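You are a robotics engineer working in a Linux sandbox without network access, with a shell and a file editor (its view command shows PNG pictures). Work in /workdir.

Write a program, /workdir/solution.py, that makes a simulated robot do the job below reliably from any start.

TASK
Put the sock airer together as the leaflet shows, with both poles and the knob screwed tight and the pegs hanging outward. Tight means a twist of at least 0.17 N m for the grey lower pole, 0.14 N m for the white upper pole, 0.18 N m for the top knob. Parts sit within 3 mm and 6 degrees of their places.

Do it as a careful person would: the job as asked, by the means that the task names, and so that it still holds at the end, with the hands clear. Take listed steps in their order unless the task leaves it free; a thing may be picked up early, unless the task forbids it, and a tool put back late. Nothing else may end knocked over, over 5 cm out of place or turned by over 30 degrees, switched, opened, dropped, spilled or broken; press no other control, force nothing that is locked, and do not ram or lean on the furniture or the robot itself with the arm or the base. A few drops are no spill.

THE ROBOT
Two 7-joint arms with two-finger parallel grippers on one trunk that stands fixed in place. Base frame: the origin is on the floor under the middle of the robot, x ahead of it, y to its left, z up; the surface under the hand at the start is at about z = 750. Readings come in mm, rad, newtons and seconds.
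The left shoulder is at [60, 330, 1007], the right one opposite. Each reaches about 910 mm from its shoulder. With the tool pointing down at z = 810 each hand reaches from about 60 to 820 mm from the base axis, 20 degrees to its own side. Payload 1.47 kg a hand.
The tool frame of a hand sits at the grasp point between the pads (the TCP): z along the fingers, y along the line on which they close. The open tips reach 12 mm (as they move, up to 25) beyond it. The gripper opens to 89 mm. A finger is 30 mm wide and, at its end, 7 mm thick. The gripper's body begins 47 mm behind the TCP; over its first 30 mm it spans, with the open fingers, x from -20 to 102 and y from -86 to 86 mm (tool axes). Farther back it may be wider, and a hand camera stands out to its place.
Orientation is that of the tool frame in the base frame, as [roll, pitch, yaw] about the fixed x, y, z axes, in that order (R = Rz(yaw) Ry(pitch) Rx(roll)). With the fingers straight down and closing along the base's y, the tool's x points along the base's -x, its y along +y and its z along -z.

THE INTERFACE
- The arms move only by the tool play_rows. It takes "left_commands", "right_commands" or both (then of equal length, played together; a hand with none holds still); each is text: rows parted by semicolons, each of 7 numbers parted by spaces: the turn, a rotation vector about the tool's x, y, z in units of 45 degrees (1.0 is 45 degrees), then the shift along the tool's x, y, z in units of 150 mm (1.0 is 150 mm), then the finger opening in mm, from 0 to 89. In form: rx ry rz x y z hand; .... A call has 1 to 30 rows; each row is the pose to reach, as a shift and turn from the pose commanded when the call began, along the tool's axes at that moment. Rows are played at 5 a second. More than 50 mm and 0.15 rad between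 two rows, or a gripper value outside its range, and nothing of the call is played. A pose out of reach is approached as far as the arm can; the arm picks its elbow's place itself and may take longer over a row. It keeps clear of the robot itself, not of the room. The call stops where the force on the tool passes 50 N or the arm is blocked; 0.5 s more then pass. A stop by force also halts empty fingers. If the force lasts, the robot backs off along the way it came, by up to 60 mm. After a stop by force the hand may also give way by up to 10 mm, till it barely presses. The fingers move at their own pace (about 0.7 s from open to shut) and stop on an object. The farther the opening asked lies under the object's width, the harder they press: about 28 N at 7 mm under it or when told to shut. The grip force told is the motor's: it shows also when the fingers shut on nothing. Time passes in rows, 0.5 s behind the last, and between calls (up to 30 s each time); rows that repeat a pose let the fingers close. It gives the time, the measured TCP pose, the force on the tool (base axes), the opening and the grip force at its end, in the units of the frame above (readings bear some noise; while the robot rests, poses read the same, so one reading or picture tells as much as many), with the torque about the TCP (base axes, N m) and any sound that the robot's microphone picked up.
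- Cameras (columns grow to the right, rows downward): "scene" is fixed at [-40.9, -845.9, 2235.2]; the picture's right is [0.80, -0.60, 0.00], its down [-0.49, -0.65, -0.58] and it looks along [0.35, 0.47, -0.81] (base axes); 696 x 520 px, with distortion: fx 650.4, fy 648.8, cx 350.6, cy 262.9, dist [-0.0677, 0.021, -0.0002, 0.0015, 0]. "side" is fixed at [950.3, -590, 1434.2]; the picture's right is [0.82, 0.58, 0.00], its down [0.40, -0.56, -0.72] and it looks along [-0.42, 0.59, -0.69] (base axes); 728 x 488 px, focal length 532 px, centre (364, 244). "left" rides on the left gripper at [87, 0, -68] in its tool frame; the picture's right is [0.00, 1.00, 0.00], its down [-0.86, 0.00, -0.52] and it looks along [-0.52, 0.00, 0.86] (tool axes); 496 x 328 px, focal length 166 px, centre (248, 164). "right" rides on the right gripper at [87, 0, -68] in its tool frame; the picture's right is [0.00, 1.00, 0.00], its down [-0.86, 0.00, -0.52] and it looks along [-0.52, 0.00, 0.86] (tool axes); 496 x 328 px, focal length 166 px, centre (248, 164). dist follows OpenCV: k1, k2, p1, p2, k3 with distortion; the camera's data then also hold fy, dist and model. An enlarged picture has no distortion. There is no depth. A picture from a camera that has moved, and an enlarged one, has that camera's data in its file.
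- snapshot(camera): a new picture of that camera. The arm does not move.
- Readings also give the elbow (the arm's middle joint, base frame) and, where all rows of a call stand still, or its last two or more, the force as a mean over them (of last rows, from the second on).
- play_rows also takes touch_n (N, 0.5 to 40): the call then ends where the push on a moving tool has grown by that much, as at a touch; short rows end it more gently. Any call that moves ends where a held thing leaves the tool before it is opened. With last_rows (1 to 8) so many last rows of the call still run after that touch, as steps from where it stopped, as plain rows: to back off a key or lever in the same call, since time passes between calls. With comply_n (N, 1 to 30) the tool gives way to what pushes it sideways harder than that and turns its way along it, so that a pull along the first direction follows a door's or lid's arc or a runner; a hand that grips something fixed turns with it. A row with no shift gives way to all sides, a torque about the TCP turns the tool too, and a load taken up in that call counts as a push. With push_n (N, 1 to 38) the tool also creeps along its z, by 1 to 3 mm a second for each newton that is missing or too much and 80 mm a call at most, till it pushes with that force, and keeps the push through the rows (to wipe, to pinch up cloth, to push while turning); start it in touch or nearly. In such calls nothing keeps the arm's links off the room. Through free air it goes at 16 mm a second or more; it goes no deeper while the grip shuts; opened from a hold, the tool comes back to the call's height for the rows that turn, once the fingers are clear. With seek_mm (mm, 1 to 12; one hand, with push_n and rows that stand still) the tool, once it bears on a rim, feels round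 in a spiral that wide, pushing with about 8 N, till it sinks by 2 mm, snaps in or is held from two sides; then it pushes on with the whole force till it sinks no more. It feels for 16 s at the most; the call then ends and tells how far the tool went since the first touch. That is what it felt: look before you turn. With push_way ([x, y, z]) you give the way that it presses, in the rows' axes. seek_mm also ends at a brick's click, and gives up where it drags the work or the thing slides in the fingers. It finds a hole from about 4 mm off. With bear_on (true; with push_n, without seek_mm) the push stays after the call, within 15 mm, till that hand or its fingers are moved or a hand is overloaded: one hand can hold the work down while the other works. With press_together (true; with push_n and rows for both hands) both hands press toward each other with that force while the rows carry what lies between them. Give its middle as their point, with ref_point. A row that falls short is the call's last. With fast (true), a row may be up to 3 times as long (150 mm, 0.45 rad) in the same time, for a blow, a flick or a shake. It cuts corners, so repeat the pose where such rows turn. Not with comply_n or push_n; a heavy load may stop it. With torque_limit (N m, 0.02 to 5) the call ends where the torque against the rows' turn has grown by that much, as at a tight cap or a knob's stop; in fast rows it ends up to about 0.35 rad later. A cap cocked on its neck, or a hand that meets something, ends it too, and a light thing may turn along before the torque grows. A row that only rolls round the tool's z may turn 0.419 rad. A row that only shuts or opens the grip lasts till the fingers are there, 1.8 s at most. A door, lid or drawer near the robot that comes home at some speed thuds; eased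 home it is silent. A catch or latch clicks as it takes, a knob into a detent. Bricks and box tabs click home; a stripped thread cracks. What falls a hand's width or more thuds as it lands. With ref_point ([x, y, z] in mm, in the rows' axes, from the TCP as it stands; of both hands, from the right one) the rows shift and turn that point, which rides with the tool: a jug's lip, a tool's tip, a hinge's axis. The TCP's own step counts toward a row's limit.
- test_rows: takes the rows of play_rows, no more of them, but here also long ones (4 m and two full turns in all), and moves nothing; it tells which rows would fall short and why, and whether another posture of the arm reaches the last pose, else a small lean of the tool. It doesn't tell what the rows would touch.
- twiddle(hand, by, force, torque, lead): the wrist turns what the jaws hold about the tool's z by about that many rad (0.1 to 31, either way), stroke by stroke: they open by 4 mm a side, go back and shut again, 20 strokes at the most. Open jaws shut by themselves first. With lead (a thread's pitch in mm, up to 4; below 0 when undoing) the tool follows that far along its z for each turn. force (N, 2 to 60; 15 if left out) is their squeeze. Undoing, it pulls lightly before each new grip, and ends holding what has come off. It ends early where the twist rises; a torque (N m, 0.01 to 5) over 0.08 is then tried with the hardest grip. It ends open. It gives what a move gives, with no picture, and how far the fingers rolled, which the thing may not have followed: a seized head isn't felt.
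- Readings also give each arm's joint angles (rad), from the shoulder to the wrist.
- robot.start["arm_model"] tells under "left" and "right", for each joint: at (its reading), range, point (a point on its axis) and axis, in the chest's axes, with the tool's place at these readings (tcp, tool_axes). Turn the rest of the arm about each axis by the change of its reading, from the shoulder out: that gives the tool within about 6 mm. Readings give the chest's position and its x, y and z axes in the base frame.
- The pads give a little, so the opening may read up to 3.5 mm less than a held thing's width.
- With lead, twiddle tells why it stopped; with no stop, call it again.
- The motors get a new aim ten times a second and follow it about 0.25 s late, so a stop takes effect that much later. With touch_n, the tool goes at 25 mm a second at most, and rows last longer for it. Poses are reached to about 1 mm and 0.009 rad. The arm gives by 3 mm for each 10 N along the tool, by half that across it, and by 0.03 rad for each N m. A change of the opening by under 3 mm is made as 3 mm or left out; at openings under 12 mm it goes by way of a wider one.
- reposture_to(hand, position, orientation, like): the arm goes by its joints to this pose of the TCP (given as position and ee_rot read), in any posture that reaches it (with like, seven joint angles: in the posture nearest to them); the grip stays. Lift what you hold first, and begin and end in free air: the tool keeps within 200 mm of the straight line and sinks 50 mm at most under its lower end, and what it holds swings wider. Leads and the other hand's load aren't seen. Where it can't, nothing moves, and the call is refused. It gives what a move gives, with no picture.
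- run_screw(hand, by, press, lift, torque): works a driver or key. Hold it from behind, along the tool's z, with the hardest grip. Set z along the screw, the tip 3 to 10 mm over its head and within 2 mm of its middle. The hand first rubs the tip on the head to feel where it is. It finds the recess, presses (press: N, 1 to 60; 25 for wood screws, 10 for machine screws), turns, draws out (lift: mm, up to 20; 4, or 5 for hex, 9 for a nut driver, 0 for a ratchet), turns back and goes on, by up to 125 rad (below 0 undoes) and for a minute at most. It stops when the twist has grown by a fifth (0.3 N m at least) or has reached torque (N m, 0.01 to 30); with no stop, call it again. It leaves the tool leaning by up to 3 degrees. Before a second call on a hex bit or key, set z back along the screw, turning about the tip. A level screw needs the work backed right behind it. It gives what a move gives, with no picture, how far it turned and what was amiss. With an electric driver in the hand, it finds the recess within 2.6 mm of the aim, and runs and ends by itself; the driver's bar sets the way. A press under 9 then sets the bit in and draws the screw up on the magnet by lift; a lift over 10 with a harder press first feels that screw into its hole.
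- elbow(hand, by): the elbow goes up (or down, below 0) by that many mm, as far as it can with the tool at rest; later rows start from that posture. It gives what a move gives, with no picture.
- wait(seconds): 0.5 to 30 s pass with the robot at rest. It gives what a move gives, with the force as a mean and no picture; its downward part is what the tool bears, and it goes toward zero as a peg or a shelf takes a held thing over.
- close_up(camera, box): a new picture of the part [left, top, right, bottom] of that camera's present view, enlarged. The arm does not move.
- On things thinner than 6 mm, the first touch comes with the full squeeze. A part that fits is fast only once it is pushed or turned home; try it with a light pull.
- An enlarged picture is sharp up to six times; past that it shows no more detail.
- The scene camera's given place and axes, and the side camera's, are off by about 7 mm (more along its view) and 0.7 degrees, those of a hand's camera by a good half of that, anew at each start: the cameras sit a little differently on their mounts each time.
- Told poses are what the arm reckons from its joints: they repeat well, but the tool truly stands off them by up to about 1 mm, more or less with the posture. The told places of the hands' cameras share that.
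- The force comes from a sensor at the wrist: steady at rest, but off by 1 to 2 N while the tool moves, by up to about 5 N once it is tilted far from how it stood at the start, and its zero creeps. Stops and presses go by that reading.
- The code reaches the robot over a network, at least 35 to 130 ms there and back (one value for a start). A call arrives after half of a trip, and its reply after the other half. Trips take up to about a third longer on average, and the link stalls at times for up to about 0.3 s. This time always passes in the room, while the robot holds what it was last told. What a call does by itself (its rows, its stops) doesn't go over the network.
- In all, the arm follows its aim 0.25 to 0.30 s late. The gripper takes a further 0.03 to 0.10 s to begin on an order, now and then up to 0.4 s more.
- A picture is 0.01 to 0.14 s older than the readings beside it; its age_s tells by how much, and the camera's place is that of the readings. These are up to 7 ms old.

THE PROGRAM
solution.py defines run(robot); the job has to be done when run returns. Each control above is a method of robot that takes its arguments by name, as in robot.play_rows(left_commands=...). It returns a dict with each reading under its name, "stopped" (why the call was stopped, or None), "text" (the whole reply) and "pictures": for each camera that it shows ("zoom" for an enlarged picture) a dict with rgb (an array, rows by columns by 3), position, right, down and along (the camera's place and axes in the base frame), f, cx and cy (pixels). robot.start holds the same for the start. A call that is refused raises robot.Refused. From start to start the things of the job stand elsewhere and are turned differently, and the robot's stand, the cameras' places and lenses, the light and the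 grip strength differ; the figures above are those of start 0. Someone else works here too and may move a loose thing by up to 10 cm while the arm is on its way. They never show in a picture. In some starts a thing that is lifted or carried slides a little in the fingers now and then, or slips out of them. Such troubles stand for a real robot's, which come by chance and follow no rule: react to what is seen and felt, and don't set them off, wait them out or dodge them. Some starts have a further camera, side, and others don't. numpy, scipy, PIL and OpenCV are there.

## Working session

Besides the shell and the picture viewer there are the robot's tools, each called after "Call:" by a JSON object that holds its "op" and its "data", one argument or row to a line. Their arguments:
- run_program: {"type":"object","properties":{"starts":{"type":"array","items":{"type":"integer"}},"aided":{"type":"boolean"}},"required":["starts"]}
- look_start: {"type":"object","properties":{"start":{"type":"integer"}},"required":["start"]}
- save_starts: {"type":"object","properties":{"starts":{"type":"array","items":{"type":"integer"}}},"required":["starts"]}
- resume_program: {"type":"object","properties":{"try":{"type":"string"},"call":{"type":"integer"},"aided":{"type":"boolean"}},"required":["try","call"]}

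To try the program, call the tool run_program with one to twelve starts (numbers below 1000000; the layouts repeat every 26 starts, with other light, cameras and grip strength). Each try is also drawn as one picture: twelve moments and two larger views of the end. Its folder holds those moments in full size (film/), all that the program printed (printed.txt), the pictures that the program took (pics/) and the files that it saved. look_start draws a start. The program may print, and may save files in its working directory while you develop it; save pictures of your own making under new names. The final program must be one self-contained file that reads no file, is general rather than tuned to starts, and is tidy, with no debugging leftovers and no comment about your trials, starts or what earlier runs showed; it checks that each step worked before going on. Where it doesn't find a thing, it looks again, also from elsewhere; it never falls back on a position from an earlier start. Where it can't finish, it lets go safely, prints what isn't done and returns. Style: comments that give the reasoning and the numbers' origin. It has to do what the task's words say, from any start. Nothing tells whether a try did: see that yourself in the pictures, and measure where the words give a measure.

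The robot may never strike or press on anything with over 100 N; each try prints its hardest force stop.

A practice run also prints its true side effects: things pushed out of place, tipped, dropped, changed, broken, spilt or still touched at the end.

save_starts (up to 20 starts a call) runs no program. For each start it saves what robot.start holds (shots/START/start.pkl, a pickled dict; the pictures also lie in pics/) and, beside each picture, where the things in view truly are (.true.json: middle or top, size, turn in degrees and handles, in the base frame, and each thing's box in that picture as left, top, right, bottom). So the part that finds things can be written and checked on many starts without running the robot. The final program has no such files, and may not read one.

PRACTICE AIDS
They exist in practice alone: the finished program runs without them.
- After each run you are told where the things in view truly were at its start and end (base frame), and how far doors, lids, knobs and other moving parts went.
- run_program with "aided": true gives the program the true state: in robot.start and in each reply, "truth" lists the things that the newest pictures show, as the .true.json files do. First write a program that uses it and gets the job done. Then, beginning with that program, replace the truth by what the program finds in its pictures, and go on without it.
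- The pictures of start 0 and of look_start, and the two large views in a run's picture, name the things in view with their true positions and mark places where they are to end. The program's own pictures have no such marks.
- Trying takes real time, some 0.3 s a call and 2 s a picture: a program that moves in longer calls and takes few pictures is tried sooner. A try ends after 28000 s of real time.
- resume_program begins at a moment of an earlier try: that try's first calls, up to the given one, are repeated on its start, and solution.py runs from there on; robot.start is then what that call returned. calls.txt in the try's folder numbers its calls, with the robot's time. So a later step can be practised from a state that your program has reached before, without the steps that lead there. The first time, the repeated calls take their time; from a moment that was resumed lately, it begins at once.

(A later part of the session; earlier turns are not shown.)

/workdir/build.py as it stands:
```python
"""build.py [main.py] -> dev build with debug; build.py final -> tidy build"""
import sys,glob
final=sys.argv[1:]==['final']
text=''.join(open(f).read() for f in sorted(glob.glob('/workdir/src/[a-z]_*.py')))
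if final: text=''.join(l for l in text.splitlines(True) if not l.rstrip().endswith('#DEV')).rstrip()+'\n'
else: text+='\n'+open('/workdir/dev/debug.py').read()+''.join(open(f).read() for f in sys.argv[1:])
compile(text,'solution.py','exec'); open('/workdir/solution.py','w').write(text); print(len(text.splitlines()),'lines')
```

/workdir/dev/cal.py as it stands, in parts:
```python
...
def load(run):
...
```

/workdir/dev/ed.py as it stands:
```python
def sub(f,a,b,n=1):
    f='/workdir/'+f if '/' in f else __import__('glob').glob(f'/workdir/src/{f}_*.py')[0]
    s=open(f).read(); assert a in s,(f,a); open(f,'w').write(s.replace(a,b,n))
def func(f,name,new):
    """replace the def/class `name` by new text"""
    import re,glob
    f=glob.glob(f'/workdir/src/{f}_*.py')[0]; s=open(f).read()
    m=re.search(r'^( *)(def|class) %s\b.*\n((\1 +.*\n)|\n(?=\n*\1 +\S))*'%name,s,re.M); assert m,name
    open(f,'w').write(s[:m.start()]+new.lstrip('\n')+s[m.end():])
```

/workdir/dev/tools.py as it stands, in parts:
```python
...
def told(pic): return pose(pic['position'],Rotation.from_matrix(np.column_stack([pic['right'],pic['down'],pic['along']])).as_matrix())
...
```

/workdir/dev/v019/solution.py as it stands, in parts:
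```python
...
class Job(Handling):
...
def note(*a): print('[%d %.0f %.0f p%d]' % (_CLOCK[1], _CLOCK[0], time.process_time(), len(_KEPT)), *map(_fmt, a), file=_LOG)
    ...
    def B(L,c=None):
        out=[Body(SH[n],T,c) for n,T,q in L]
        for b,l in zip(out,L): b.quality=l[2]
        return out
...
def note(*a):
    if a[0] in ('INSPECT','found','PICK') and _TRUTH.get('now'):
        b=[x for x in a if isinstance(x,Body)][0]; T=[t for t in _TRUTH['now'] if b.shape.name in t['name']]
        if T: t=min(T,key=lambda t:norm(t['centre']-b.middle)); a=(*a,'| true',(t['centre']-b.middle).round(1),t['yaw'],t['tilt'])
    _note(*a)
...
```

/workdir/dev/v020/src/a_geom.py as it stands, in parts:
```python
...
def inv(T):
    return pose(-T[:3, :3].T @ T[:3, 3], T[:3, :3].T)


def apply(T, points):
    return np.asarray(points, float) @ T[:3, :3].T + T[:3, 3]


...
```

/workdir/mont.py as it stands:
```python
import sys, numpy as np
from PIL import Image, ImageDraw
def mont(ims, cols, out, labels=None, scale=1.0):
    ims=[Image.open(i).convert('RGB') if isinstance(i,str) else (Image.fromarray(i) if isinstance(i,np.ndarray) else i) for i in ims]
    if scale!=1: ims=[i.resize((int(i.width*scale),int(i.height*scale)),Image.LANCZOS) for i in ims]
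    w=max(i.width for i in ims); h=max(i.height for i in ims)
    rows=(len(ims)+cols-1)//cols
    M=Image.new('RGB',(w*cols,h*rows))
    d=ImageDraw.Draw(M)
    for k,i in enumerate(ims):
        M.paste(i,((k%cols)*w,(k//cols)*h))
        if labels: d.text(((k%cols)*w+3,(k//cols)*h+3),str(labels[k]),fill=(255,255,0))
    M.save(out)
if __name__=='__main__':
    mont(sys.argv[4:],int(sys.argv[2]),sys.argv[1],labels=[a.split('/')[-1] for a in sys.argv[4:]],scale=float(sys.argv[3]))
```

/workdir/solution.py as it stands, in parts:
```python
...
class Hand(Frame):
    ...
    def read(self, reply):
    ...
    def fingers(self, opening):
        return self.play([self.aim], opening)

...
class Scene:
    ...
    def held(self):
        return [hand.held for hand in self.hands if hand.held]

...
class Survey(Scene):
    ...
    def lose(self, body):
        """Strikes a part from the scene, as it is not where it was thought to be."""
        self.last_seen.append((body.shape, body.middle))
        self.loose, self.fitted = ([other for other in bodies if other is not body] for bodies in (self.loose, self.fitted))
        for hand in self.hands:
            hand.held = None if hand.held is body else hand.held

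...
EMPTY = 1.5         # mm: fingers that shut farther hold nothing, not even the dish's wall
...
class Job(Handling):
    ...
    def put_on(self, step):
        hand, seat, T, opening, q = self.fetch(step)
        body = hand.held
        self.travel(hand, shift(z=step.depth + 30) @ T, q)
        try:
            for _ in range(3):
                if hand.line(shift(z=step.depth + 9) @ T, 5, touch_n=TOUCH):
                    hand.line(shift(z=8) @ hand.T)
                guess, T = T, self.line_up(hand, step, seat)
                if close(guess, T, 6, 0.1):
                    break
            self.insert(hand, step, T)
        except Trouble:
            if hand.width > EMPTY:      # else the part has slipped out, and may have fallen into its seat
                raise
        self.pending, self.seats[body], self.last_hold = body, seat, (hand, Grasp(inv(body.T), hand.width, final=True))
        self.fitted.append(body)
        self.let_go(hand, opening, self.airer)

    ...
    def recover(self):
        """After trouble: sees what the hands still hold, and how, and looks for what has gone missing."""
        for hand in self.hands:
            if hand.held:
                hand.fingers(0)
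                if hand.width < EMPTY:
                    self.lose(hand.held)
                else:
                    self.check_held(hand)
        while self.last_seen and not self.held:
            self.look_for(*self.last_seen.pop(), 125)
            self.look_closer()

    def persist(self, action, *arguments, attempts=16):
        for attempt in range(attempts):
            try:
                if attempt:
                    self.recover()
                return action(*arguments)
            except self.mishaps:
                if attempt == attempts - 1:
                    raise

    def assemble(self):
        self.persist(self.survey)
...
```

View /workdir/pics/a.png

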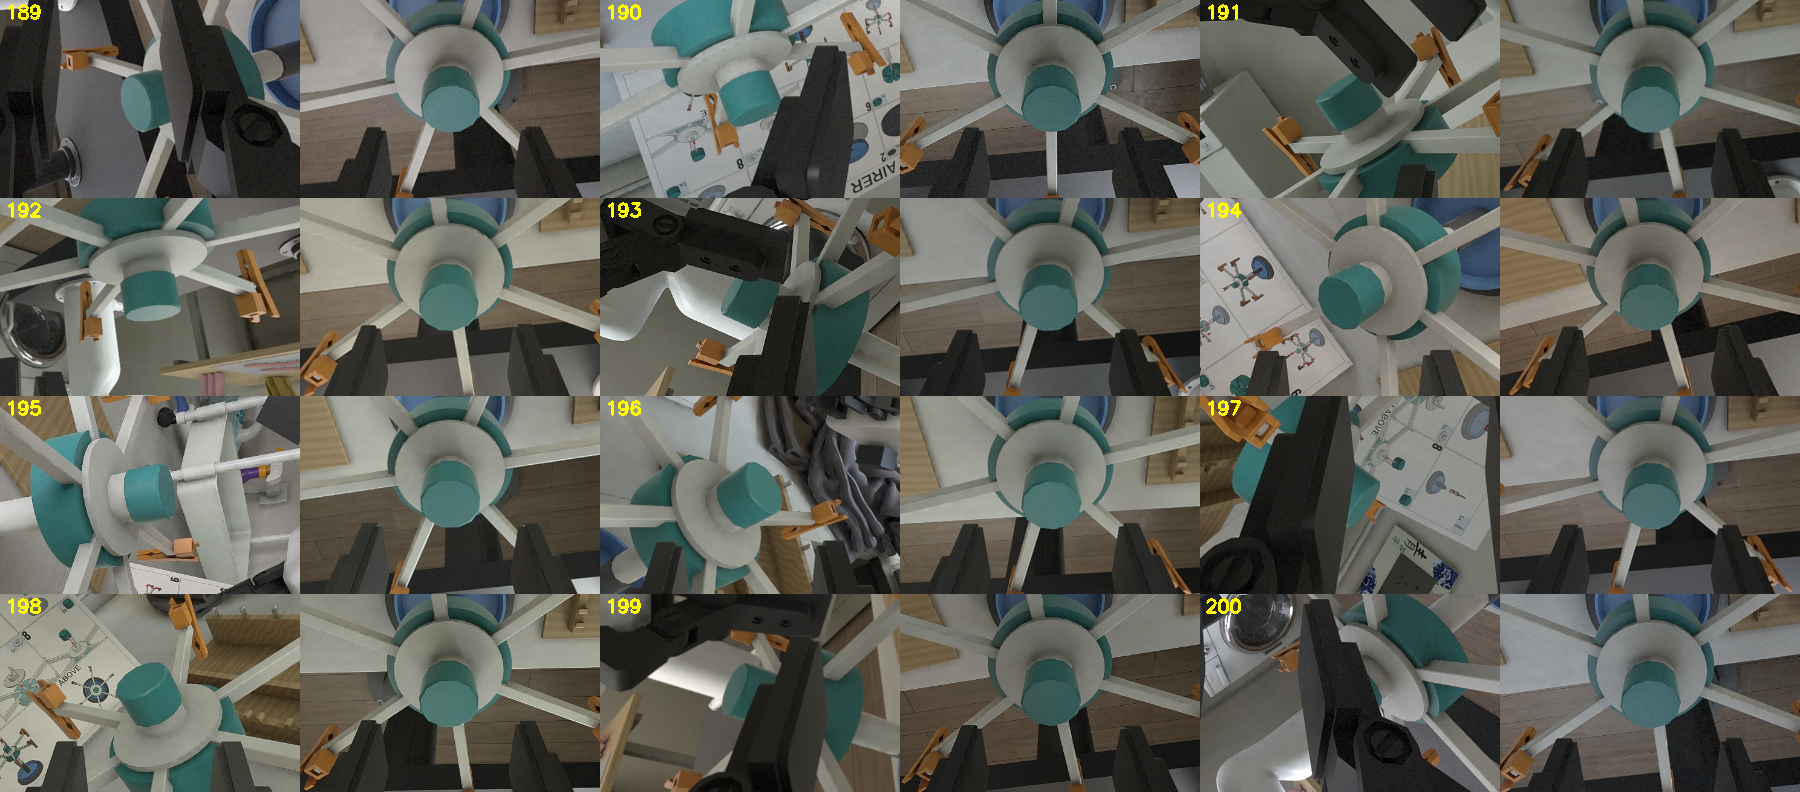

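```bash
cd /workdir; cat > /tmp/e6.py <<'E'
exec(open('/workdir/dev/ed.py').read())
sub('z','''            except self.mishaps:
                note("TROUBLE", sys.exc_info()[1])  #DEV
                if attempt == attempts - 1:
                    raise
''','''            except self.mishaps as mishap:
                note("TROUBLE", mishap)  #DEV
                if attempt == attempts - 1:
                    raise
                print(f"Trying again: {mishap}.")
''')
sub('z','''                if hand.width < EMPTY:
                    self.lose(hand.held)
''','''                if hand.width < EMPTY:
                    print(f"The {hand.held.shape.name} has slipped out of the fingers.")
                    self.lose(hand.held)
''')
sub('z','''            if hand.width > EMPTY:      # else the part has slipped out, and may have fallen into its seat
                raise
''','''            if hand.width > EMPTY:
                raise
            print(f"The {body.shape.name} has slipped out of the fingers.")     # it may have fallen into its seat
''')
E
python /tmp/e6.py && python build.py final && python -c "import solution" && diff solution.py dev/v020/solution.py; mkdir -p dev/v021 && cp -r src solution.py dev/v021/
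```

```text
2292 lines
2187c2187
<             if hand.width > EMPTY:
---
>             if hand.width > EMPTY:      # else the part has slipped out, and may have fallen into its seat
2189d2188
<             print(f"The {body.shape.name} has slipped out of the fingers.")     # it may have fallen into its seat
2242d2240
<                     print(f"The {hand.held.shape.name} has slipped out of the fingers.")
2256c2254
<             except self.mishaps as mishap:
---
>             except self.mishaps:
2259d2256
<                 print(f"Trying again: {mishap}.")
```

Call:
{"op": "run_program", "data": {
  "starts": [201,202,203,204,205,206,207,208,209,210,211,212],
  "aided": false
}}

```text
start 201: the program ran to its end; ended at 2032 s after 1256 calls; force stops 0; side effects: none; picture: runs/021_start201/film.png
truly, at the start (base frame, mm): airer foot middle [665.0, -117.0, 767.0], turned -73.0 degrees; drip dish middle [752.0, 212.0, 765.0], turned 76.0 degrees; slotted hub middle [436.0, 213.0, 772.0], turned 131.0 degrees; lock disc middle [431.0, 58.0, 766.0], turned -77.0 degrees; airer arm middle [450.0, -321.0, 781.0], turned -90.0 degrees; hanging peg middle [643.0, -500.0, 764.0], turned -133.0 degrees; airer arm middle [500.0, -321.0, 781.0], turned -90.0 degrees; hanging peg middle [578.0, -393.0, 764.0], turned -52.0 degrees; airer arm middle [549.0, -319.0, 781.0], turned -92.0 degrees; hanging peg middle [533.0, -509.0, 763.0], turned -47.0 degrees; airer arm middle [600.0, -320.0, 781.0], turned -90.0 degrees; hanging peg middle [548.0, -467.0, 764.0], turned -45.0 degrees; airer arm middle [650.0, -321.0, 781.0], turned -90.0 degrees; hanging peg middle [759.0, -324.0, 764.0], turned 168.0 degrees; airer arm middle [700.0,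 -321.0, 781.0], turned -90.0 degrees; hanging peg middle [780.0, -398.0, 758.0], turned -154.0 degrees
truly, at the end (base frame, mm): airer foot middle [465.0, -143.0, 767.0], turned -64.0 degrees; drip dish middle [464.0, -143.0, 775.0], turned 36.0 degrees; slotted hub middle [466.0, -143.0, 919.0], turned 98.0 degrees; lock disc middle [465.0, -144.0, 943.0], turned -81.0 degrees; airer arm middle [533.0, -171.0, 928.0], turned -22.0 degrees; hanging peg middle [566.0, -66.0, 923.0], turned 38.0 degrees; airer arm middle [456.0, -71.0, 928.0], turned 98.0 degrees; hanging peg middle [482.0, -269.0, 923.0], turned -82.0 degrees; airer arm middle [408.0, -188.0, 928.0], turned -142.0 degrees; hanging peg middle [366.0, -221.0, 923.0], turned -142.0 degrees; airer arm middle [523.0, -99.0, 928.0], turned 38.0 degrees; hanging peg middle [449.0, -18.0, 923.0], turned 98.0 degrees; airer arm middle [475.0, -215.0, 929.0], turned -82.0 degrees; hanging peg middle [348.0, -96.0, 923.0], turned 158.0 degrees; airer arm middle [398.0, -116.0, 928.0], turned 158.0 degrees; hanging peg middle [582.0, -191.0, 923.0], turned -22.0 degrees
Trying again: the peg does not go down.
The airer is put together.

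start 202: the program ran to its end; ended at 2043 s after 1241 calls; force stops 0; side effects: none; picture: runs/021_start202/film.png
truly, at the start (base frame, mm): airer foot middle [684.0, -52.0, 767.0], turned 79.0 degrees; drip dish middle [853.0, 286.0, 765.0], turned 116.0 degrees; slotted hub middle [559.0, 265.0, 772.0], turned 126.0 degrees; lock disc middle [564.0, 96.0, 766.0], turned -81.0 degrees; airer arm middle [550.0, -271.0, 781.0], turned -90.0 degrees; hanging peg middle [549.0, -488.0, 756.0], turned 122.0 degrees; airer arm middle [600.0, -271.0, 781.0], turned -90.0 degrees; hanging peg middle [596.0, -351.0, 764.0], turned -112.0 degrees; airer arm middle [650.0, -271.0, 781.0], turned -90.0 degrees; hanging peg middle [694.0, -477.0, 758.0], turned -11.0 degrees; airer arm middle [700.0, -271.0, 781.0], turned -90.0 degrees; hanging peg middle [752.0, -495.0, 756.0], turned -46.0 degrees; airer arm middle [750.0, -271.0, 781.0], turned -90.0 degrees; hanging peg middle [750.0, -396.0, 792.0], turned -90.0 degrees; airer arm middle [800.0, -271.0, 781.0], turned -90.0 degrees; hanging peg middle [803.0, -422.0, 764.0], turned 80.0 degrees
truly, at the end (base frame, mm): airer foot middle [567.0, -114.0, 767.0], turned 75.0 degrees; drip dish middle [567.0, -114.0, 775.0], turned 89.0 degrees; slotted hub middle [567.0, -114.0, 919.0], turned 70.0 degrees; lock disc middle [567.0, -114.0, 943.0], turned -120.0 degrees; airer arm middle [638.0, -101.0, 928.0], turned 10.0 degrees; hanging peg middle [484.0, -17.0, 923.0], turned 130.0 degrees; airer arm middle [495.0, -127.0, 929.0], turned -169.0 degrees; hanging peg middle [442.0, -137.0, 923.0], turned -169.0 degrees; airer arm middle [591.0, -45.0, 928.0], turned 70.0 degrees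; hanging peg middle [609.0, 6.0, 923.0], turned 70.0 degrees; airer arm middle [613.0, -169.0, 929.0], turned -50.0 degrees; hanging peg middle [648.0, -211.0, 923.0], turned -50.0 degrees; airer arm middle [519.0, -58.0, 929.0], turned 130.0 degrees; hanging peg middle [524.0, -233.0, 923.0], turned -110.0 degrees; airer arm middle [542.0, -182.0, 929.0], turned -110.0 degrees; hanging peg middle [691.0, -91.0, 923.0], turned 10.0 degrees
Trying again: there is no getting at the peg.
The airer is put together.

start 203: the program ran to its end; ended at 1844 s after 1186 calls; force stops 0; side effects: none; picture: runs/021_start203/film.png
truly, at the start (base frame, mm): airer foot middle [681.0, 111.0, 767.0], turned 5.0 degrees; drip dish middle [727.0, 407.0, 767.0], turned -60.0 degrees; slotted hub middle [562.0, 458.0, 772.0], turned 123.0 degrees; lock disc middle [543.0, 345.0, 766.0], turned -21.0 degrees; airer arm middle [500.0, -121.0, 781.0], turned -90.0 degrees; hanging peg middle [453.0, -103.0, 762.0], turned -61.0 degrees; airer arm middle [550.0, -121.0, 781.0], turned -90.0 degrees; hanging peg middle [675.0, -330.0, 758.0], turned 115.0 degrees; airer arm middle [600.0, -121.0, 781.0], turned -90.0 degrees; hanging peg middle [769.0, -321.0, 756.0], turned -107.0 degrees; airer arm middle [650.0, -121.0, 781.0], turned -90.0 degrees; hanging peg middle [548.0, -317.0, 760.0], turned -89.0 degrees; airer arm middle [700.0, -121.0, 781.0], turned -90.0 degrees; hanging peg middle [822.0, -283.0, 756.0], turned 47.0 degrees; airer arm middle [750.0, -121.0, 781.0], turned -90.0 degrees; hanging peg middle [823.0, -163.0, 756.0], turned 111.0 degrees
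truly, at the end (base frame, mm): airer foot middle [516.0, 80.0, 767.0], turned 1.0 degrees; drip dish middle [516.0, 80.0, 775.0], turned -139.0 degrees; slotted hub middle [516.0, 80.0, 919.0], turned 80.0 degrees; lock disc middle [516.0, 80.0, 943.0], turned -45.0 degrees; airer arm middle [529.0, 152.0, 928.0], turned 80.0 degrees; hanging peg middle [493.0, -44.0, 923.0], turned -101.0 degrees; airer arm middle [572.0, 33.0, 929.0], turned -41.0 degrees; hanging peg middle [636.0, 121.0, 923.0], turned 19.0 degrees; airer arm middle [461.0, 127.0, 928.0], turned 139.0 degrees; hanging peg middle [420.0, 162.0, 923.0], turned 139.0 degrees; airer arm middle [447.0, 56.0, 928.0], turned -160.0 degrees; hanging peg middle [397.0, 38.0, 923.0], turned -161.0 degrees; airer arm middle [503.0, 8.0, 928.0], turned -101.0 degrees; hanging peg middle [539.0, 204.0, 923.0], turned 80.0 degrees; airer arm middle [585.0, 104.0, 928.0], turned 19.0 degrees; hanging peg middle [612.0, -3.0, 923.0], turned -41.0 degrees
The airer is put together.

start 204: the program ran to its end; ended at 1951 s after 1241 calls; force stops 0; side effects: none; picture: runs/021_start204/film.png
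truly, at the start (base frame, mm): airer foot middle [695.0, -44.0, 767.0], turned -2.0 degrees; drip dish middle [763.0, 305.0, 767.0], turned 90.0 degrees; slotted hub middle [599.0, 376.0, 772.0], turned -125.0 degrees; lock disc middle [519.0, 241.0, 766.0], turned -62.0 degrees; airer arm middle [550.0, -221.0, 781.0], turned -90.0 degrees; hanging peg middle [772.0, -428.0, 756.0], turned -113.0 degrees; airer arm middle [600.0, -221.0, 781.0], turned -90.0 degrees; hanging peg middle [484.0, -328.0, 756.0], turned 38.0 degrees; airer arm middle [650.0, -221.0, 781.0], turned -90.0 degrees; hanging peg middle [562.0, -390.0, 764.0], turned 29.0 degrees; airer arm middle [700.0, -221.0, 781.0], turned -90.0 degrees; hanging peg middle [583.0, -297.0, 764.0], turned -2.0 degrees; airer arm middle [750.0, -221.0, 781.0], turned -90.0 degrees; hanging peg middle [733.0, -379.0, 764.0], turned -49.0 degrees; airer arm middle [800.0, -221.0, 781.0], turned -90.0 degrees; hanging peg middle [766.0, -310.0, 764.0], turned 62.0 degrees
truly, at the end (base frame, mm): airer foot middle [567.0, -14.0, 767.0], turned 1.0 degrees; drip dish middle [567.0, -14.0, 775.0], turned 49.0 degrees; slotted hub middle [567.0, -14.0, 919.0], turned -162.0 degrees; lock disc middle [567.0, -14.0, 943.0], turned -87.0 degrees; airer arm middle [584.0, 57.0, 928.0], turned 77.0 degrees; hanging peg middle [596.0, 109.0, 923.0], turned 77.0 degrees; airer arm middle [621.0, -63.0, 929.0], turned -42.0 degrees; hanging peg middle [661.0, -99.0, 923.0], turned -43.0 degrees; airer arm middle [498.0, -36.0, 928.0], turned -163.0 degrees; hanging peg middle [474.0, 71.0, 923.0], turned 137.0 degrees; airer arm middle [637.0, 8.0, 928.0], turned 17.0 degrees; hanging peg middle [540.0, -138.0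, 923.0], turned -103.0 degrees; airer arm middle [513.0, 35.0, 928.0], turned 137.0 degrees; hanging peg middle [688.0, 24.0, 923.0], turned 17.0 degrees; airer arm middle [552.0, -85.0, 928.0], turned -102.0 degrees; hanging peg middle [447.0, -52.0, 923.0], turned -163.0 degrees
Trying again: the foot does not follow the hand.
The airer is put together.

start 205: the program ran to its end; ended at 2063 s after 1296 calls; force stops 0; side effects: none; picture: runs/021_start205/film.png
truly, at the start (base frame, mm): airer foot middle [711.0, 105.0, 767.0], turned 69.0 degrees; drip dish middle [753.0, 400.0, 767.0], turned 115.0 degrees; slotted hub middle [606.0, 490.0, 771.0], turned -69.0 degrees; lock disc middle [477.0, 279.0, 766.0], turned -158.0 degrees; airer arm middle [500.0, -121.0, 781.0], turned -90.0 degrees; hanging peg middle [438.0, -248.0, 756.0], turned 8.0 degrees; airer arm middle [550.0, -121.0, 781.0], turned -90.0 degrees; hanging peg middle [531.0, -325.0, 756.0], turned -84.0 degrees; airer arm middle [600.0, -121.0, 781.0], turned -90.0 degrees; hanging peg middle [732.0, -332.0, 758.0], turned -8.0 degrees; airer arm middle [650.0, -121.0, 781.0], turned -90.0 degrees; hanging peg middle [591.0, -291.0, 764.0], turned -32.0 degrees; airer arm middle [700.0, -121.0, 781.0], turned -90.0 degrees; hanging peg middle [737.0, -272.0, 764.0], turned 99.0 degrees; airer arm middle [750.0, -121.0, 781.0], turned -90.0 degrees; hanging peg middle [763.0, -196.0, 764.0], turned -91.0 degrees
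truly, at the end (base frame, mm): airer foot middle [516.0, 43.0, 767.0], turned 63.0 degrees; drip dish middle [516.0, 43.0, 775.0], turned 36.0 degrees; slotted hub middle [516.0, 44.0, 919.0], turned -120.0 degrees; lock disc middle [517.0, 43.0, 943.0], turned 159.0 degrees; airer arm middle [589.0, 43.0, 928.0], turned 0.0 degrees; hanging peg middle [452.0, -65.0, 923.0], turned -120.0 degrees; airer arm middle [480.0, 107.0, 929.0], turned 120.0 degrees; hanging peg middle [389.0, 45.0, 923.0], turned 180.0 degrees; airer arm middle [552.0, -19.0, 928.0], turned -60.0 degrees; hanging peg middle [643.0, 43.0, 923.0], turned 0.0 degrees; airer arm middle [479.0, -19.0, 929.0], turned -120.0 degrees; hanging peg middle [591.0, -291.0, 764.0], turned -32.0 degrees; airer arm middle [553.0, 107.0, 929.0], turned 60.0 degrees; hanging peg middle [453.0, 154.0, 923.0], turned 120.0 degrees; airer arm middle [443.0, 44.0, 929.0], turned 180.0 degrees; hanging peg middle [579.0, -66.0, 923.0], turned -60.0 degrees
Not done: the peg is nowhere to be seen. Still to fit: 1 x peg. The threads have not had their last check.

start 206: the program ran to its end; ended at 1382 s after 848 calls; force stops 0; side effects: none; picture: runs/021_start206/film.png
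truly, at the start (base frame, mm): airer foot middle [587.0, 39.0, 767.0], turned -91.0 degrees; drip dish middle [743.0, 370.0, 767.0], turned 90.0 degrees; slotted hub middle [545.0, 352.0, 772.0], turned 92.0 degrees; lock disc middle [437.0, 324.0, 766.0], turned 167.0 degrees; airer arm middle [450.0, -171.0, 781.0], turned -90.0 degrees; hanging peg middle [579.0, -388.0, 758.0], turned 97.0 degrees; airer arm middle [500.0, -171.0, 781.0], turned -90.0 degrees; hanging peg middle [624.0, -241.0, 766.0], turned -94.0 degrees; airer arm middle [550.0, -171.0, 781.0], turned -90.0 degrees; hanging peg middle [448.0, -315.0, 764.0], turned -93.0 degrees; airer arm middle [600.0, -171.0, 781.0], turned -90.0 degrees; hanging peg middle [668.0, -376.0, 760.0], turned 19.0 degrees; airer arm middle [650.0, -171.0, 781.0], turned -89.0 degrees; hanging peg middle [737.0, -162.0, 763.0], turned 2.0 degrees; airer arm middle [699.0, -171.0, 781.0], turned -90.0 degrees; hanging peg middle [741.0, -270.0, 763.0], turned 118.0 degrees
truly, at the end (base frame, mm): airer foot middle [476.0, -1.0, 767.0], turned -97.0 degrees; drip dish middle [476.0, -2.0, 775.0], turned 30.0 degrees; slotted hub middle [477.0, -1.0, 919.0], turned 40.0 degrees; lock disc middle [437.0, 325.0, 766.0], turned 167.0 degrees; airer arm middle [464.0, 71.0, 926.0], turned 100.0 degrees; hanging peg middle [579.0, -388.0, 758.0], turned 97.0 degrees; airer arm middle [546.0, -26.0, 926.0], turned -20.0 degrees; hanging peg middle [624.0, -241.0, 766.0], turned -94.0 degrees; airer arm middle [421.0, -48.0, 926.0], turned -140.0 degrees; hanging peg middle [448.0, -315.0, 764.0], turned -93.0 degrees; airer arm middle [533.0, 46.0, 926.0], turned 40.0 degrees; hanging peg middle [668.0, -376.0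, 760.0], turned 19.0 degrees; airer arm middle [490.0, -73.0, 926.0], turned -80.0 degrees; hanging peg middle [737.0, -162.0, 763.0], turned 2.0 degrees; airer arm middle [699.0, -171.0, 781.0], turned -90.0 degrees; hanging peg middle [741.0, -270.0, 763.0], turned 118.0 degrees
Trying again: the left hand was stopped on its way: stopped (left hand): the held thing left the tool; the commanded pose is now the measured one.
The grey pole has slipped out of the fingers.
Trying again: there is no getting at the arm.
Trying again: there is no getting at the arm.
Trying again: there is no getting at the arm.
Trying again: there is no getting at the arm.
Trying again: there is no getting at the arm.
Trying again: there is no getting at the arm.
Trying again: there is no getting at the arm.
Trying again: there is no getting at the arm.
Trying again: there is no getting at the arm.
Trying again: there is no getting at the arm.
Trying again: there is no getting at the arm.
Trying again: there is no getting at the arm.
Trying again: there is no getting at the arm.
Trying again: there is no getting at the arm.
Trying again: there is no getting at the arm.
Not done: there is no getting at the arm. Still to fit: 1 x arm, 1 x lock disc, 1 x knob, 6 x peg. The threads have not had their last check.

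start 207: the program ran to its end; ended at 2066 s after 1233 calls; force stops 0; side effects: none; picture: runs/021_start207/film.png
truly, at the start (base frame, mm): airer foot middle [705.0, 98.0, 767.0], turned 174.0 degrees; drip dish middle [809.0, 434.0, 765.0], turned 139.0 degrees; slotted hub middle [520.0, 465.0, 772.0], turned -94.0 degrees; lock disc middle [480.0, 351.0, 766.0], turned -57.0 degrees; airer arm middle [500.0, -121.0, 781.0], turned -90.0 degrees; hanging peg middle [685.0, -282.0, 764.0], turned -164.0 degrees; airer arm middle [550.0, -121.0, 781.0], turned -90.0 degrees; hanging peg middle [723.0, -296.0, 764.0], turned -147.0 degrees; airer arm middle [600.0, -121.0, 781.0], turned -90.0 degrees; hanging peg middle [480.0, -297.0, 764.0], turned 5.0 degrees; airer arm middle [650.0, -121.0, 781.0], turned -90.0 degrees; hanging peg middle [587.0, -317.0, 762.0], turned 37.0 degrees; airer arm middle [700.0, -121.0, 781.0], turned -90.0 degrees; hanging peg middle [823.0, -278.0, 758.0], turned 155.0 degrees; airer arm middle [750.0, -121.0, 781.0], turned -90.0 degrees; hanging peg middle [763.0, -215.0, 764.0], turned 94.0 degrees
truly, at the end (base frame, mm): airer foot middle [518.0, 36.0, 767.0], turned 168.0 degrees; drip dish middle [518.0, 36.0, 775.0], turned 105.0 degrees; slotted hub middle [517.0, 36.0, 919.0], turned -147.0 degrees; lock disc middle [517.0, 36.0, 943.0], turned -107.0 degrees; airer arm middle [579.0, 75.0, 929.0], turned 32.0 degrees; hanging peg middle [630.0, -22.0, 923.0], turned -27.0 degrees; airer arm middle [456.0, -3.0, 929.0], turned -147.0 degrees; hanging peg middle [625.0, 103.0, 923.0], turned 32.0 degrees; airer arm middle [514.0, 109.0, 928.0], turned 93.0 degrees; hanging peg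 middle [411.0, -33.0, 923.0], turned -147.0 degrees; airer arm middle [582.0, 3.0, 928.0], turned -27.0 degrees; hanging peg middle [405.0, 94.0, 923.0], turned 153.0 degrees; airer arm middle [521.0, -37.0, 929.0], turned -87.0 degrees; hanging peg middle [512.0, 162.0, 923.0], turned 93.0 degrees; airer arm middle [453.0, 70.0, 929.0], turned 153.0 degrees; hanging peg middle [523.0, -90.0, 923.0], turned -87.0 degrees
Trying again: the left hand was stopped on its way: stopped (left hand): the held thing left the tool; the commanded pose is now the measured one.
The grey pole has slipped out of the fingers.
The airer is put together.

start 208: the program ran to its end; ended at 2294 s after 1353 calls; force stops 0; side effects: none; picture: runs/021_start208/film.png
truly, at the start (base frame, mm): airer foot middle [586.0, 25.0, 767.0], turned -131.0 degrees; drip dish middle [663.0, 355.0, 767.0], turned 90.0 degrees; slotted hub middle [525.0, 329.0, 772.0], turned 76.0 degrees; lock disc middle [408.0, 238.0, 765.0], turned 127.0 degrees; airer arm middle [450.0, -171.0, 781.0], turned -90.0 degrees; hanging peg middle [452.0, -368.0, 758.0], turned 163.0 degrees; airer arm middle [500.0, -171.0, 781.0], turned -90.0 degrees; hanging peg middle [480.0, -351.0, 764.0], turned 28.0 degrees; airer arm middle [550.0, -171.0, 781.0], turned -90.0 degrees; hanging peg middle [530.0, -270.0, 764.0], turned 93.0 degrees; airer arm middle [600.0, -171.0, 781.0], turned -90.0 degrees; hanging peg middle [598.0, -265.0, 764.0], turned 132.0 degrees; airer arm middle [650.0, -171.0, 781.0], turned -90.0 degrees; hanging peg middle [765.0, -290.0, 758.0], turned -93.0 degrees; airer arm middle [700.0, -171.0, 781.0], turned -90.0 degrees; hanging peg middle [749.0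, -177.0, 763.0], turned -35.0 degrees
truly, at the end (base frame, mm): airer foot middle [468.0, 8.0, 767.0], turned -127.0 degrees; drip dish middle [468.0, 8.0, 775.0], turned 66.0 degrees; slotted hub middle [468.0, 8.0, 919.0], turned 38.0 degrees; lock disc middle [468.0, 8.0, 943.0], turned 85.0 degrees; airer arm middle [536.0, -20.0, 928.0], turned -22.0 degrees; hanging peg middle [568.0, 85.0, 923.0], turned 38.0 degrees; airer arm middle [458.0, 80.0, 929.0], turned 98.0 degrees; hanging peg middle [586.0, -40.0, 923.0], turned -22.0 degrees; airer arm middle [411.0, -37.0, 928.0], turned -142.0 degrees; hanging peg middle [486.0, -118.0, 923.0], turned -82.0 degrees; airer arm middle [526.0, 52.0, 928.0], turned 38.0 degrees; hanging peg middle [369.0, -70.0, 923.0], turned -142.0 degrees; airer arm middle [401.0, 35.0, 928.0], turned 158.0 degrees; hanging peg middle [451.0, 133.0, 923.0], turned 98.0 degrees; airer arm middle [479.0, -65.0, 928.0], turned -82.0 degrees; hanging peg middle [351.0, 55.0, 923.0], turned 158.0 degrees
Trying again: how the dish sits in the fingers is not to be seen.
Trying again: the peg does not go down.
The airer is put together.

start 209: the program ran to its end; ended at 1900 s after 1164 calls; force stops 0; side effects: none; picture: runs/021_start209/film.png
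truly, at the start (base frame, mm): airer foot middle [677.0, 2.0, 767.0], turned -16.0 degrees; drip dish middle [693.0, 289.0, 767.0], turned 161.0 degrees; slotted hub middle [470.0, 336.0, 772.0], turned -7.0 degrees; lock disc middle [479.0, 185.0, 766.0], turned 14.0 degrees; airer arm middle [455.0, -177.0, 781.0], turned -95.0 degrees; hanging peg middle [481.0, -379.0, 761.0], turned 146.0 degrees; airer arm middle [505.0, -181.0, 781.0], turned -95.0 degrees; hanging peg middle [552.0, -399.0, 756.0], turned 106.0 degrees; airer arm middle [555.0, -185.0, 781.0], turned -95.0 degrees; hanging peg middle [407.0, -250.0, 762.0], turned -98.0 degrees; airer arm middle [605.0, -189.0, 781.0], turned -95.0 degrees; hanging peg middle [608.0, -385.0, 761.0], turned 59.0 degrees; airer arm middle [655.0, -194.0, 781.0], turned -95.0 degrees; hanging peg middle [740.0, -262.0, 762.0], turned -46.0 degrees; airer arm middle [701.0, -197.0, 781.0], turned -102.0 degrees; hanging peg middle [774.0, -181.0, 758.0], turned 179.0 degrees
truly, at the end (base frame, mm): airer foot middle [472.0, -19.0, 767.0], turned -27.0 degrees; drip dish middle [471.0, -19.0, 775.0], turned 82.0 degrees; slotted hub middle [472.0, -19.0, 919.0], turned -44.0 degrees; lock disc middle [471.0, -19.0, 943.0], turned -14.0 degrees; airer arm middle [542.0, 1.0, 929.0], turned 16.0 degrees; hanging peg middle [350.0, -53.0, 923.0], turned -164.0 degrees; airer arm middle [402.0, -38.0, 928.0], turned -164.0 degrees; hanging peg middle [594.0, 15.0, 923.0], turned 16.0 degrees; airer arm middle [490.0, 52.0, 928.0], turned 76.0 degrees; hanging peg middle [441.0, -141.0, 923.0], turned -104.0 degrees; airer arm middle [524.0, -69.0, 928.0], turned -44.0 degrees; hanging peg middle [381.0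, 70.0, 923.0], turned 136.0 degrees; airer arm middle [420.0, 32.0, 928.0], turned 136.0 degrees; hanging peg middle [503.0, 104.0, 923.0], turned 76.0 degrees; airer arm middle [454.0, -89.0, 928.0], turned -104.0 degrees; hanging peg middle [563.0, -107.0, 923.0], turned -44.0 degrees
Trying again: the fingers shut to 0.0 mm at the peg.
The airer is put together.

start 210: the program ran to its end; ended at 2011 s after 1245 calls; force stops 0; side effects: none; picture: runs/021_start210/film.png
truly, at the start (base frame, mm): airer foot middle [676.0, -104.0, 767.0], turned 168.0 degrees; drip dish middle [751.0, 222.0, 767.0], turned 172.0 degrees; slotted hub middle [545.0, 260.0, 772.0], turned 5.0 degrees; lock disc middle [472.0, 136.0, 766.0], turned 42.0 degrees; airer arm middle [491.0, -324.0, 781.0], turned -89.0 degrees; hanging peg middle [524.0, -449.0, 792.0], turned -100.0 degrees; airer arm middle [541.0, -323.0, 781.0], turned -89.0 degrees; hanging peg middle [588.0, -507.0, 763.0], turned -64.0 degrees; airer arm middle [591.0, -322.0, 781.0], turned -89.0 degrees; hanging peg middle [484.0, -542.0, 756.0], turned 72.0 degrees; airer arm middle [641.0, -321.0, 781.0], turned -89.0 degrees; hanging peg middle [461.0, -418.0, 764.0], turned 95.0 degrees; airer arm middle [691.0, -320.0, 781.0], turned -89.0 degrees; hanging peg middle [839.0, -362.0, 758.0], turned -59.0 degrees; airer arm middle [741.0, -319.0, 781.0], turned -89.0 degrees; hanging peg middle [829.0, -285.0, 758.0], turned 136.0 degrees
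truly, at the end (base frame, mm): airer foot middle [507.0, -73.0, 767.0], turned 167.0 degrees; drip dish middle [508.0, -73.0, 775.0], turned 92.0 degrees; slotted hub middle [507.0, -73.0, 919.0], turned -19.0 degrees; lock disc middle [507.0, -73.0, 943.0], turned 25.0 degrees; airer arm middle [576.0, -97.0, 928.0], turned -19.0 degrees; hanging peg middle [530.0, -197.0, 923.0], turned -79.0 degrees; airer arm middle [494.0, -1.0, 928.0], turned 101.0 degrees; hanging peg middle [484.0, 51.0, 923.0], turned 101.0 degrees; airer arm middle [452.0, -121.0, 928.0], turned -139.0 degrees; hanging peg middle [626.0, -115.0, 923.0], turned -19.0 degrees; airer arm middle [562.0, -26.0, 929.0], turned 41.0 degrees; hanging peg middle [411.0, -155.0, 923.0], turned -139.0 degrees; airer arm middle [521.0, -145.0, 928.0], turned -79.0 degrees; hanging peg middle [603.0, 9.0, 923.0], turned 41.0 degrees; airer arm middle [438.0, -49.0, 928.0], turned 161.0 degrees; hanging peg middle [388.0, -30.0, 923.0], turned 161.0 degrees
Trying again: the right hand was stopped on its way: stopped (right hand): the held thing left the tool; the commanded pose is now the measured one.
The arm has slipped out of the fingers.
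Trying again: there is no getting at the arm.
The airer is put together.

start 211: the program ran to its end; ended at 1996 s after 1282 calls; force stops 0; side effects: none; picture: runs/021_start211/film.png
truly, at the start (base frame, mm): airer foot middle [647.0, -78.0, 767.0], turned 115.0 degrees; drip dish middle [663.0, 255.0, 767.0], turned 90.0 degrees; slotted hub middle [498.0, 336.0, 771.0], turned -163.0 degrees; lock disc middle [458.0, 226.0, 766.0], turned 178.0 degrees; airer arm middle [442.0, -272.0, 781.0], turned -90.0 degrees; hanging peg middle [435.0, -434.0, 764.0], turned 41.0 degrees; airer arm middle [492.0, -272.0, 781.0], turned -90.0 degrees; hanging peg middle [512.0, -454.0, 763.0], turned -61.0 degrees; airer arm middle [542.0, -273.0, 781.0], turned -90.0 degrees; hanging peg middle [417.0, -378.0, 761.0], turned 3.0 degrees; airer arm middle [592.0, -273.0, 781.0], turned -90.0 degrees; hanging peg middle [665.0, -490.0, 756.0], turned 59.0 degrees; airer arm middle [642.0, -273.0, 781.0], turned -90.0 degrees; hanging peg middle [768.0, -394.0, 758.0], turned -142.0 degrees; airer arm middle [692.0, -273.0, 781.0], turned -90.0 degrees; hanging peg middle [732.0, -254.0, 762.0], turned 176.0 degrees
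truly, at the end (base frame, mm): airer foot middle [459.0, -76.0, 767.0], turned 126.0 degrees; drip dish middle [459.0, -77.0, 775.0], turned -11.0 degrees; slotted hub middle [459.0, -76.0, 919.0], turned 161.0 degrees; lock disc middle [458.0, -76.0, 943.0], turned 160.0 degrees; airer arm middle [528.0, -100.0, 928.0], turned -18.0 degrees; hanging peg middle [338.0, -37.0, 923.0], turned 161.0 degrees; airer arm middle [445.0, -5.0, 928.0], turned 101.0 degrees; hanging peg middle [554.0, 7.0, 923.0], turned 42.0 degrees; airer arm middle [404.0, -125.0, 928.0], turned -139.0 degrees; hanging peg middle [363.0, -160.0, 923.0], turned -139.0 degrees; airer arm middle [513.0, -28.0, 928.0], turned 42.0 degrees; hanging peg middle [579.0, -116.0, 923.0], turned -18.0 degrees; airer arm middle [473.0, -148.0, 928.0], turned -79.0 degrees; hanging peg middle [434.0, 47.0, 923.0], turned 101.0 degrees; airer arm middle [389.0, -53.0, 929.0], turned 161.0 degrees; hanging peg middle [483.0, -201.0, 923.0], turned -79.0 degrees
Trying again: lifting the white pole was stopped: stopped in row 6 (left hand): the held thing left the tool; the commanded pose is now the measured one.
Trying again: the hub is not where it was.
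Trying again: the peg does not go down.
The airer is put together.

start 212: the program ran to its end; ended at 2119 s after 1289 calls; force stops 0; side effects: none; picture: runs/021_start212/film.png
truly, at the start (base frame, mm): airer foot middle [615.0, -80.0, 767.0], turned 30.0 degrees; drip dish middle [654.0, 276.0, 767.0], turned 89.0 degrees; slotted hub middle [470.0, 298.0, 772.0], turned 28.0 degrees; lock disc middle [537.0, 192.0, 766.0], turned 87.0 degrees; airer arm middle [450.0, -271.0, 781.0], turned -90.0 degrees; hanging peg middle [618.0, -373.0, 764.0], turned 114.0 degrees; airer arm middle [500.0, -271.0, 781.0], turned -90.0 degrees; hanging peg middle [451.0, -483.0, 758.0], turned 3.0 degrees; airer arm middle [550.0, -271.0, 781.0], turned -90.0 degrees; hanging peg middle [700.0, -454.0, 764.0], turned -160.0 degrees; airer arm middle [600.0, -271.0, 781.0], turned -90.0 degrees; hanging peg middle [523.0, -355.0, 764.0], turned -85.0 degrees; airer arm middle [650.0, -271.0, 781.0], turned -90.0 degrees; hanging peg middle [776.0, -321.0, 756.0], turned 34.0 degrees; airer arm middle [700.0, -271.0, 781.0], turned -90.0 degrees; hanging peg middle [728.0, -403.0, 763.0], turned 23.0 degrees
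truly, at the end (base frame, mm): airer foot middle [466.0, -76.0, 767.0], turned 27.0 degrees; drip dish middle [466.0, -76.0, 775.0], turned -30.0 degrees; slotted hub middle [466.0, -75.0, 919.0], turned 0.0 degrees; lock disc middle [466.0, -75.0, 943.0], turned 71.0 degrees; airer arm middle [539.0, -76.0, 929.0], turned -1.0 degrees; hanging peg middle [530.0, 34.0, 923.0], turned 60.0 degrees; airer arm middle [430.0, -12.0, 928.0], turned 119.0 degrees; hanging peg middle [529.0, -185.0, 923.0], turned -60.0 degrees; airer arm middle [502.0, -139.0, 929.0], turned -60.0 degrees; hanging peg middle [593.0, -77.0, 923.0], turned -1.0 degrees; airer arm middle [429.0, -138.0, 928.0], turned -120.0 degrees; hanging peg middle [340.0, -75.0, 923.0], turned 179.0 degrees; airer arm middle [503.0, -12.0, 929.0], turned 60.0 degrees; hanging peg middle [402.0, -184.0, 923.0], turned -120.0 degrees; airer arm middle [393.0, -75.0, 928.0], turned 180.0 degrees; hanging peg middle [404.0, 35.0, 923.0], turned 119.0 degrees
Trying again: the peg does not go down.
Trying again: the peg does not go down.
Trying again: there is no getting at the peg.
Trying again: there is no getting at the peg.
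Trying again: there is no getting at the peg.
The airer is put together.
```

```bash
cd /workdir; cat > dev/pics.py <<'E'
"""exec after tools: views from the pics of a run of the final build"""
num=lambda p:int(os.path.basename(p).split('_')[0])
def pics(run): return sorted(glob.glob(f'/workdir/runs/{run}/pics/*.png'),key=num)
def pic(p):
    d=json.load(open(p[:-3]+'json')); d['rgb']=cv2.imread(p)[...,::-1].copy(); return d
def sheet(P,cols=4,w=496):
    ims=[]
    for p in P:
        im=(255*(cv2.resize(cv2.imread(p),(w,w*328//496))/255)**.8).astype('uint8'); cv2.putText(im,p.split('/')[3][-3:]+':'+str(num(p)),(5,18),0,.6,(0,255,255),2); ims.append(im)
    ims+=[0*ims[0]]*(-len(ims)%cols); cv2.imwrite('/workdir/pics/a.png',np.vstack([np.hstack(ims[i:i+cols]) for i in range(0,len(ims),cols)]))
def showing(run,point,least=1.0):
    out=[]
    for p in pics(run):
        d=json.load(open(p[:-3]+'json'))
        if num(p)==0: continue
        c=apply(inv(told(d)),np.array(point,float)); px=np.array([d['cx'],d['cy']])+d['f']*c[:2]/c[2]
        if c[2]>0 and 20<px[0]<476 and 20<px[1]<308 and d['f']/c[2]>least: out.append(p)
    return out
E
cat > /tmp/t9.py <<'E'
exec(open('/workdir/dev/tools.py').read()); exec(open('/workdir/dev/pics.py').read())
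print([os.path.basename(p)[:-4] for p in pics('021_start205')[:70]])
A=showing('021_start205',(591,-291,764)); B=showing('021_start206',(699,-171,781)); print([num(p) for p in A]); print([num(p) for p in B])
sheet(A[:2]+A[-4:]+B[1:3]+B[-4:])
E
python /tmp/t9.py
```

```text
['000_scene', '000_left', '000_right', '000_side', '011_left', '012_left', '017_right', '018_right', '023_zoom', '024_zoom', '034_zoom', '035_zoom', '040_zoom', '041_zoom', '046_zoom', '047_zoom', '057_zoom', '058_zoom', '063_left', '066_zoom', '070_zoom', '071_zoom', '080_zoom', '081_zoom', '091_zoom', '092_zoom', '098_zoom', '099_zoom', '106_zoom', '107_zoom', '112_zoom', '113_zoom', '116_right', '120_zoom', '123_zoom', '124_zoom', '131_left', '132_zoom', '133_zoom', '138_left', '139_zoom', '140_zoom', '145_left', '146_zoom', '147_zoom', '151_right', '152_zoom', '153_zoom', '157_right', '158_zoom', '159_zoom', '165_right', '166_zoom', '167_zoom', '173_right', '174_zoom', '175_zoom', '178_right', '179_zoom', '180_zoom', '185_right', '186_zoom', '187_zoom', '194_zoom', '202_left', '205_zoom', '209_zoom', '216_zoom', '224_zoom', '229_zoom']
[152, 153, 158, 159, 166, 167, 174, 186, 187, 427, 479, 533, 561, 567, 581, 631, 937, 959, 965, 1109, 1167, 1168, 1172, 1173, 1180, 1181, 1204, 1215, 1216, 1239, 1244, 1248, 1261]
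[153, 159, 167, 535, 542, 548, 582, 621, 671, 700, 707, 740]
```

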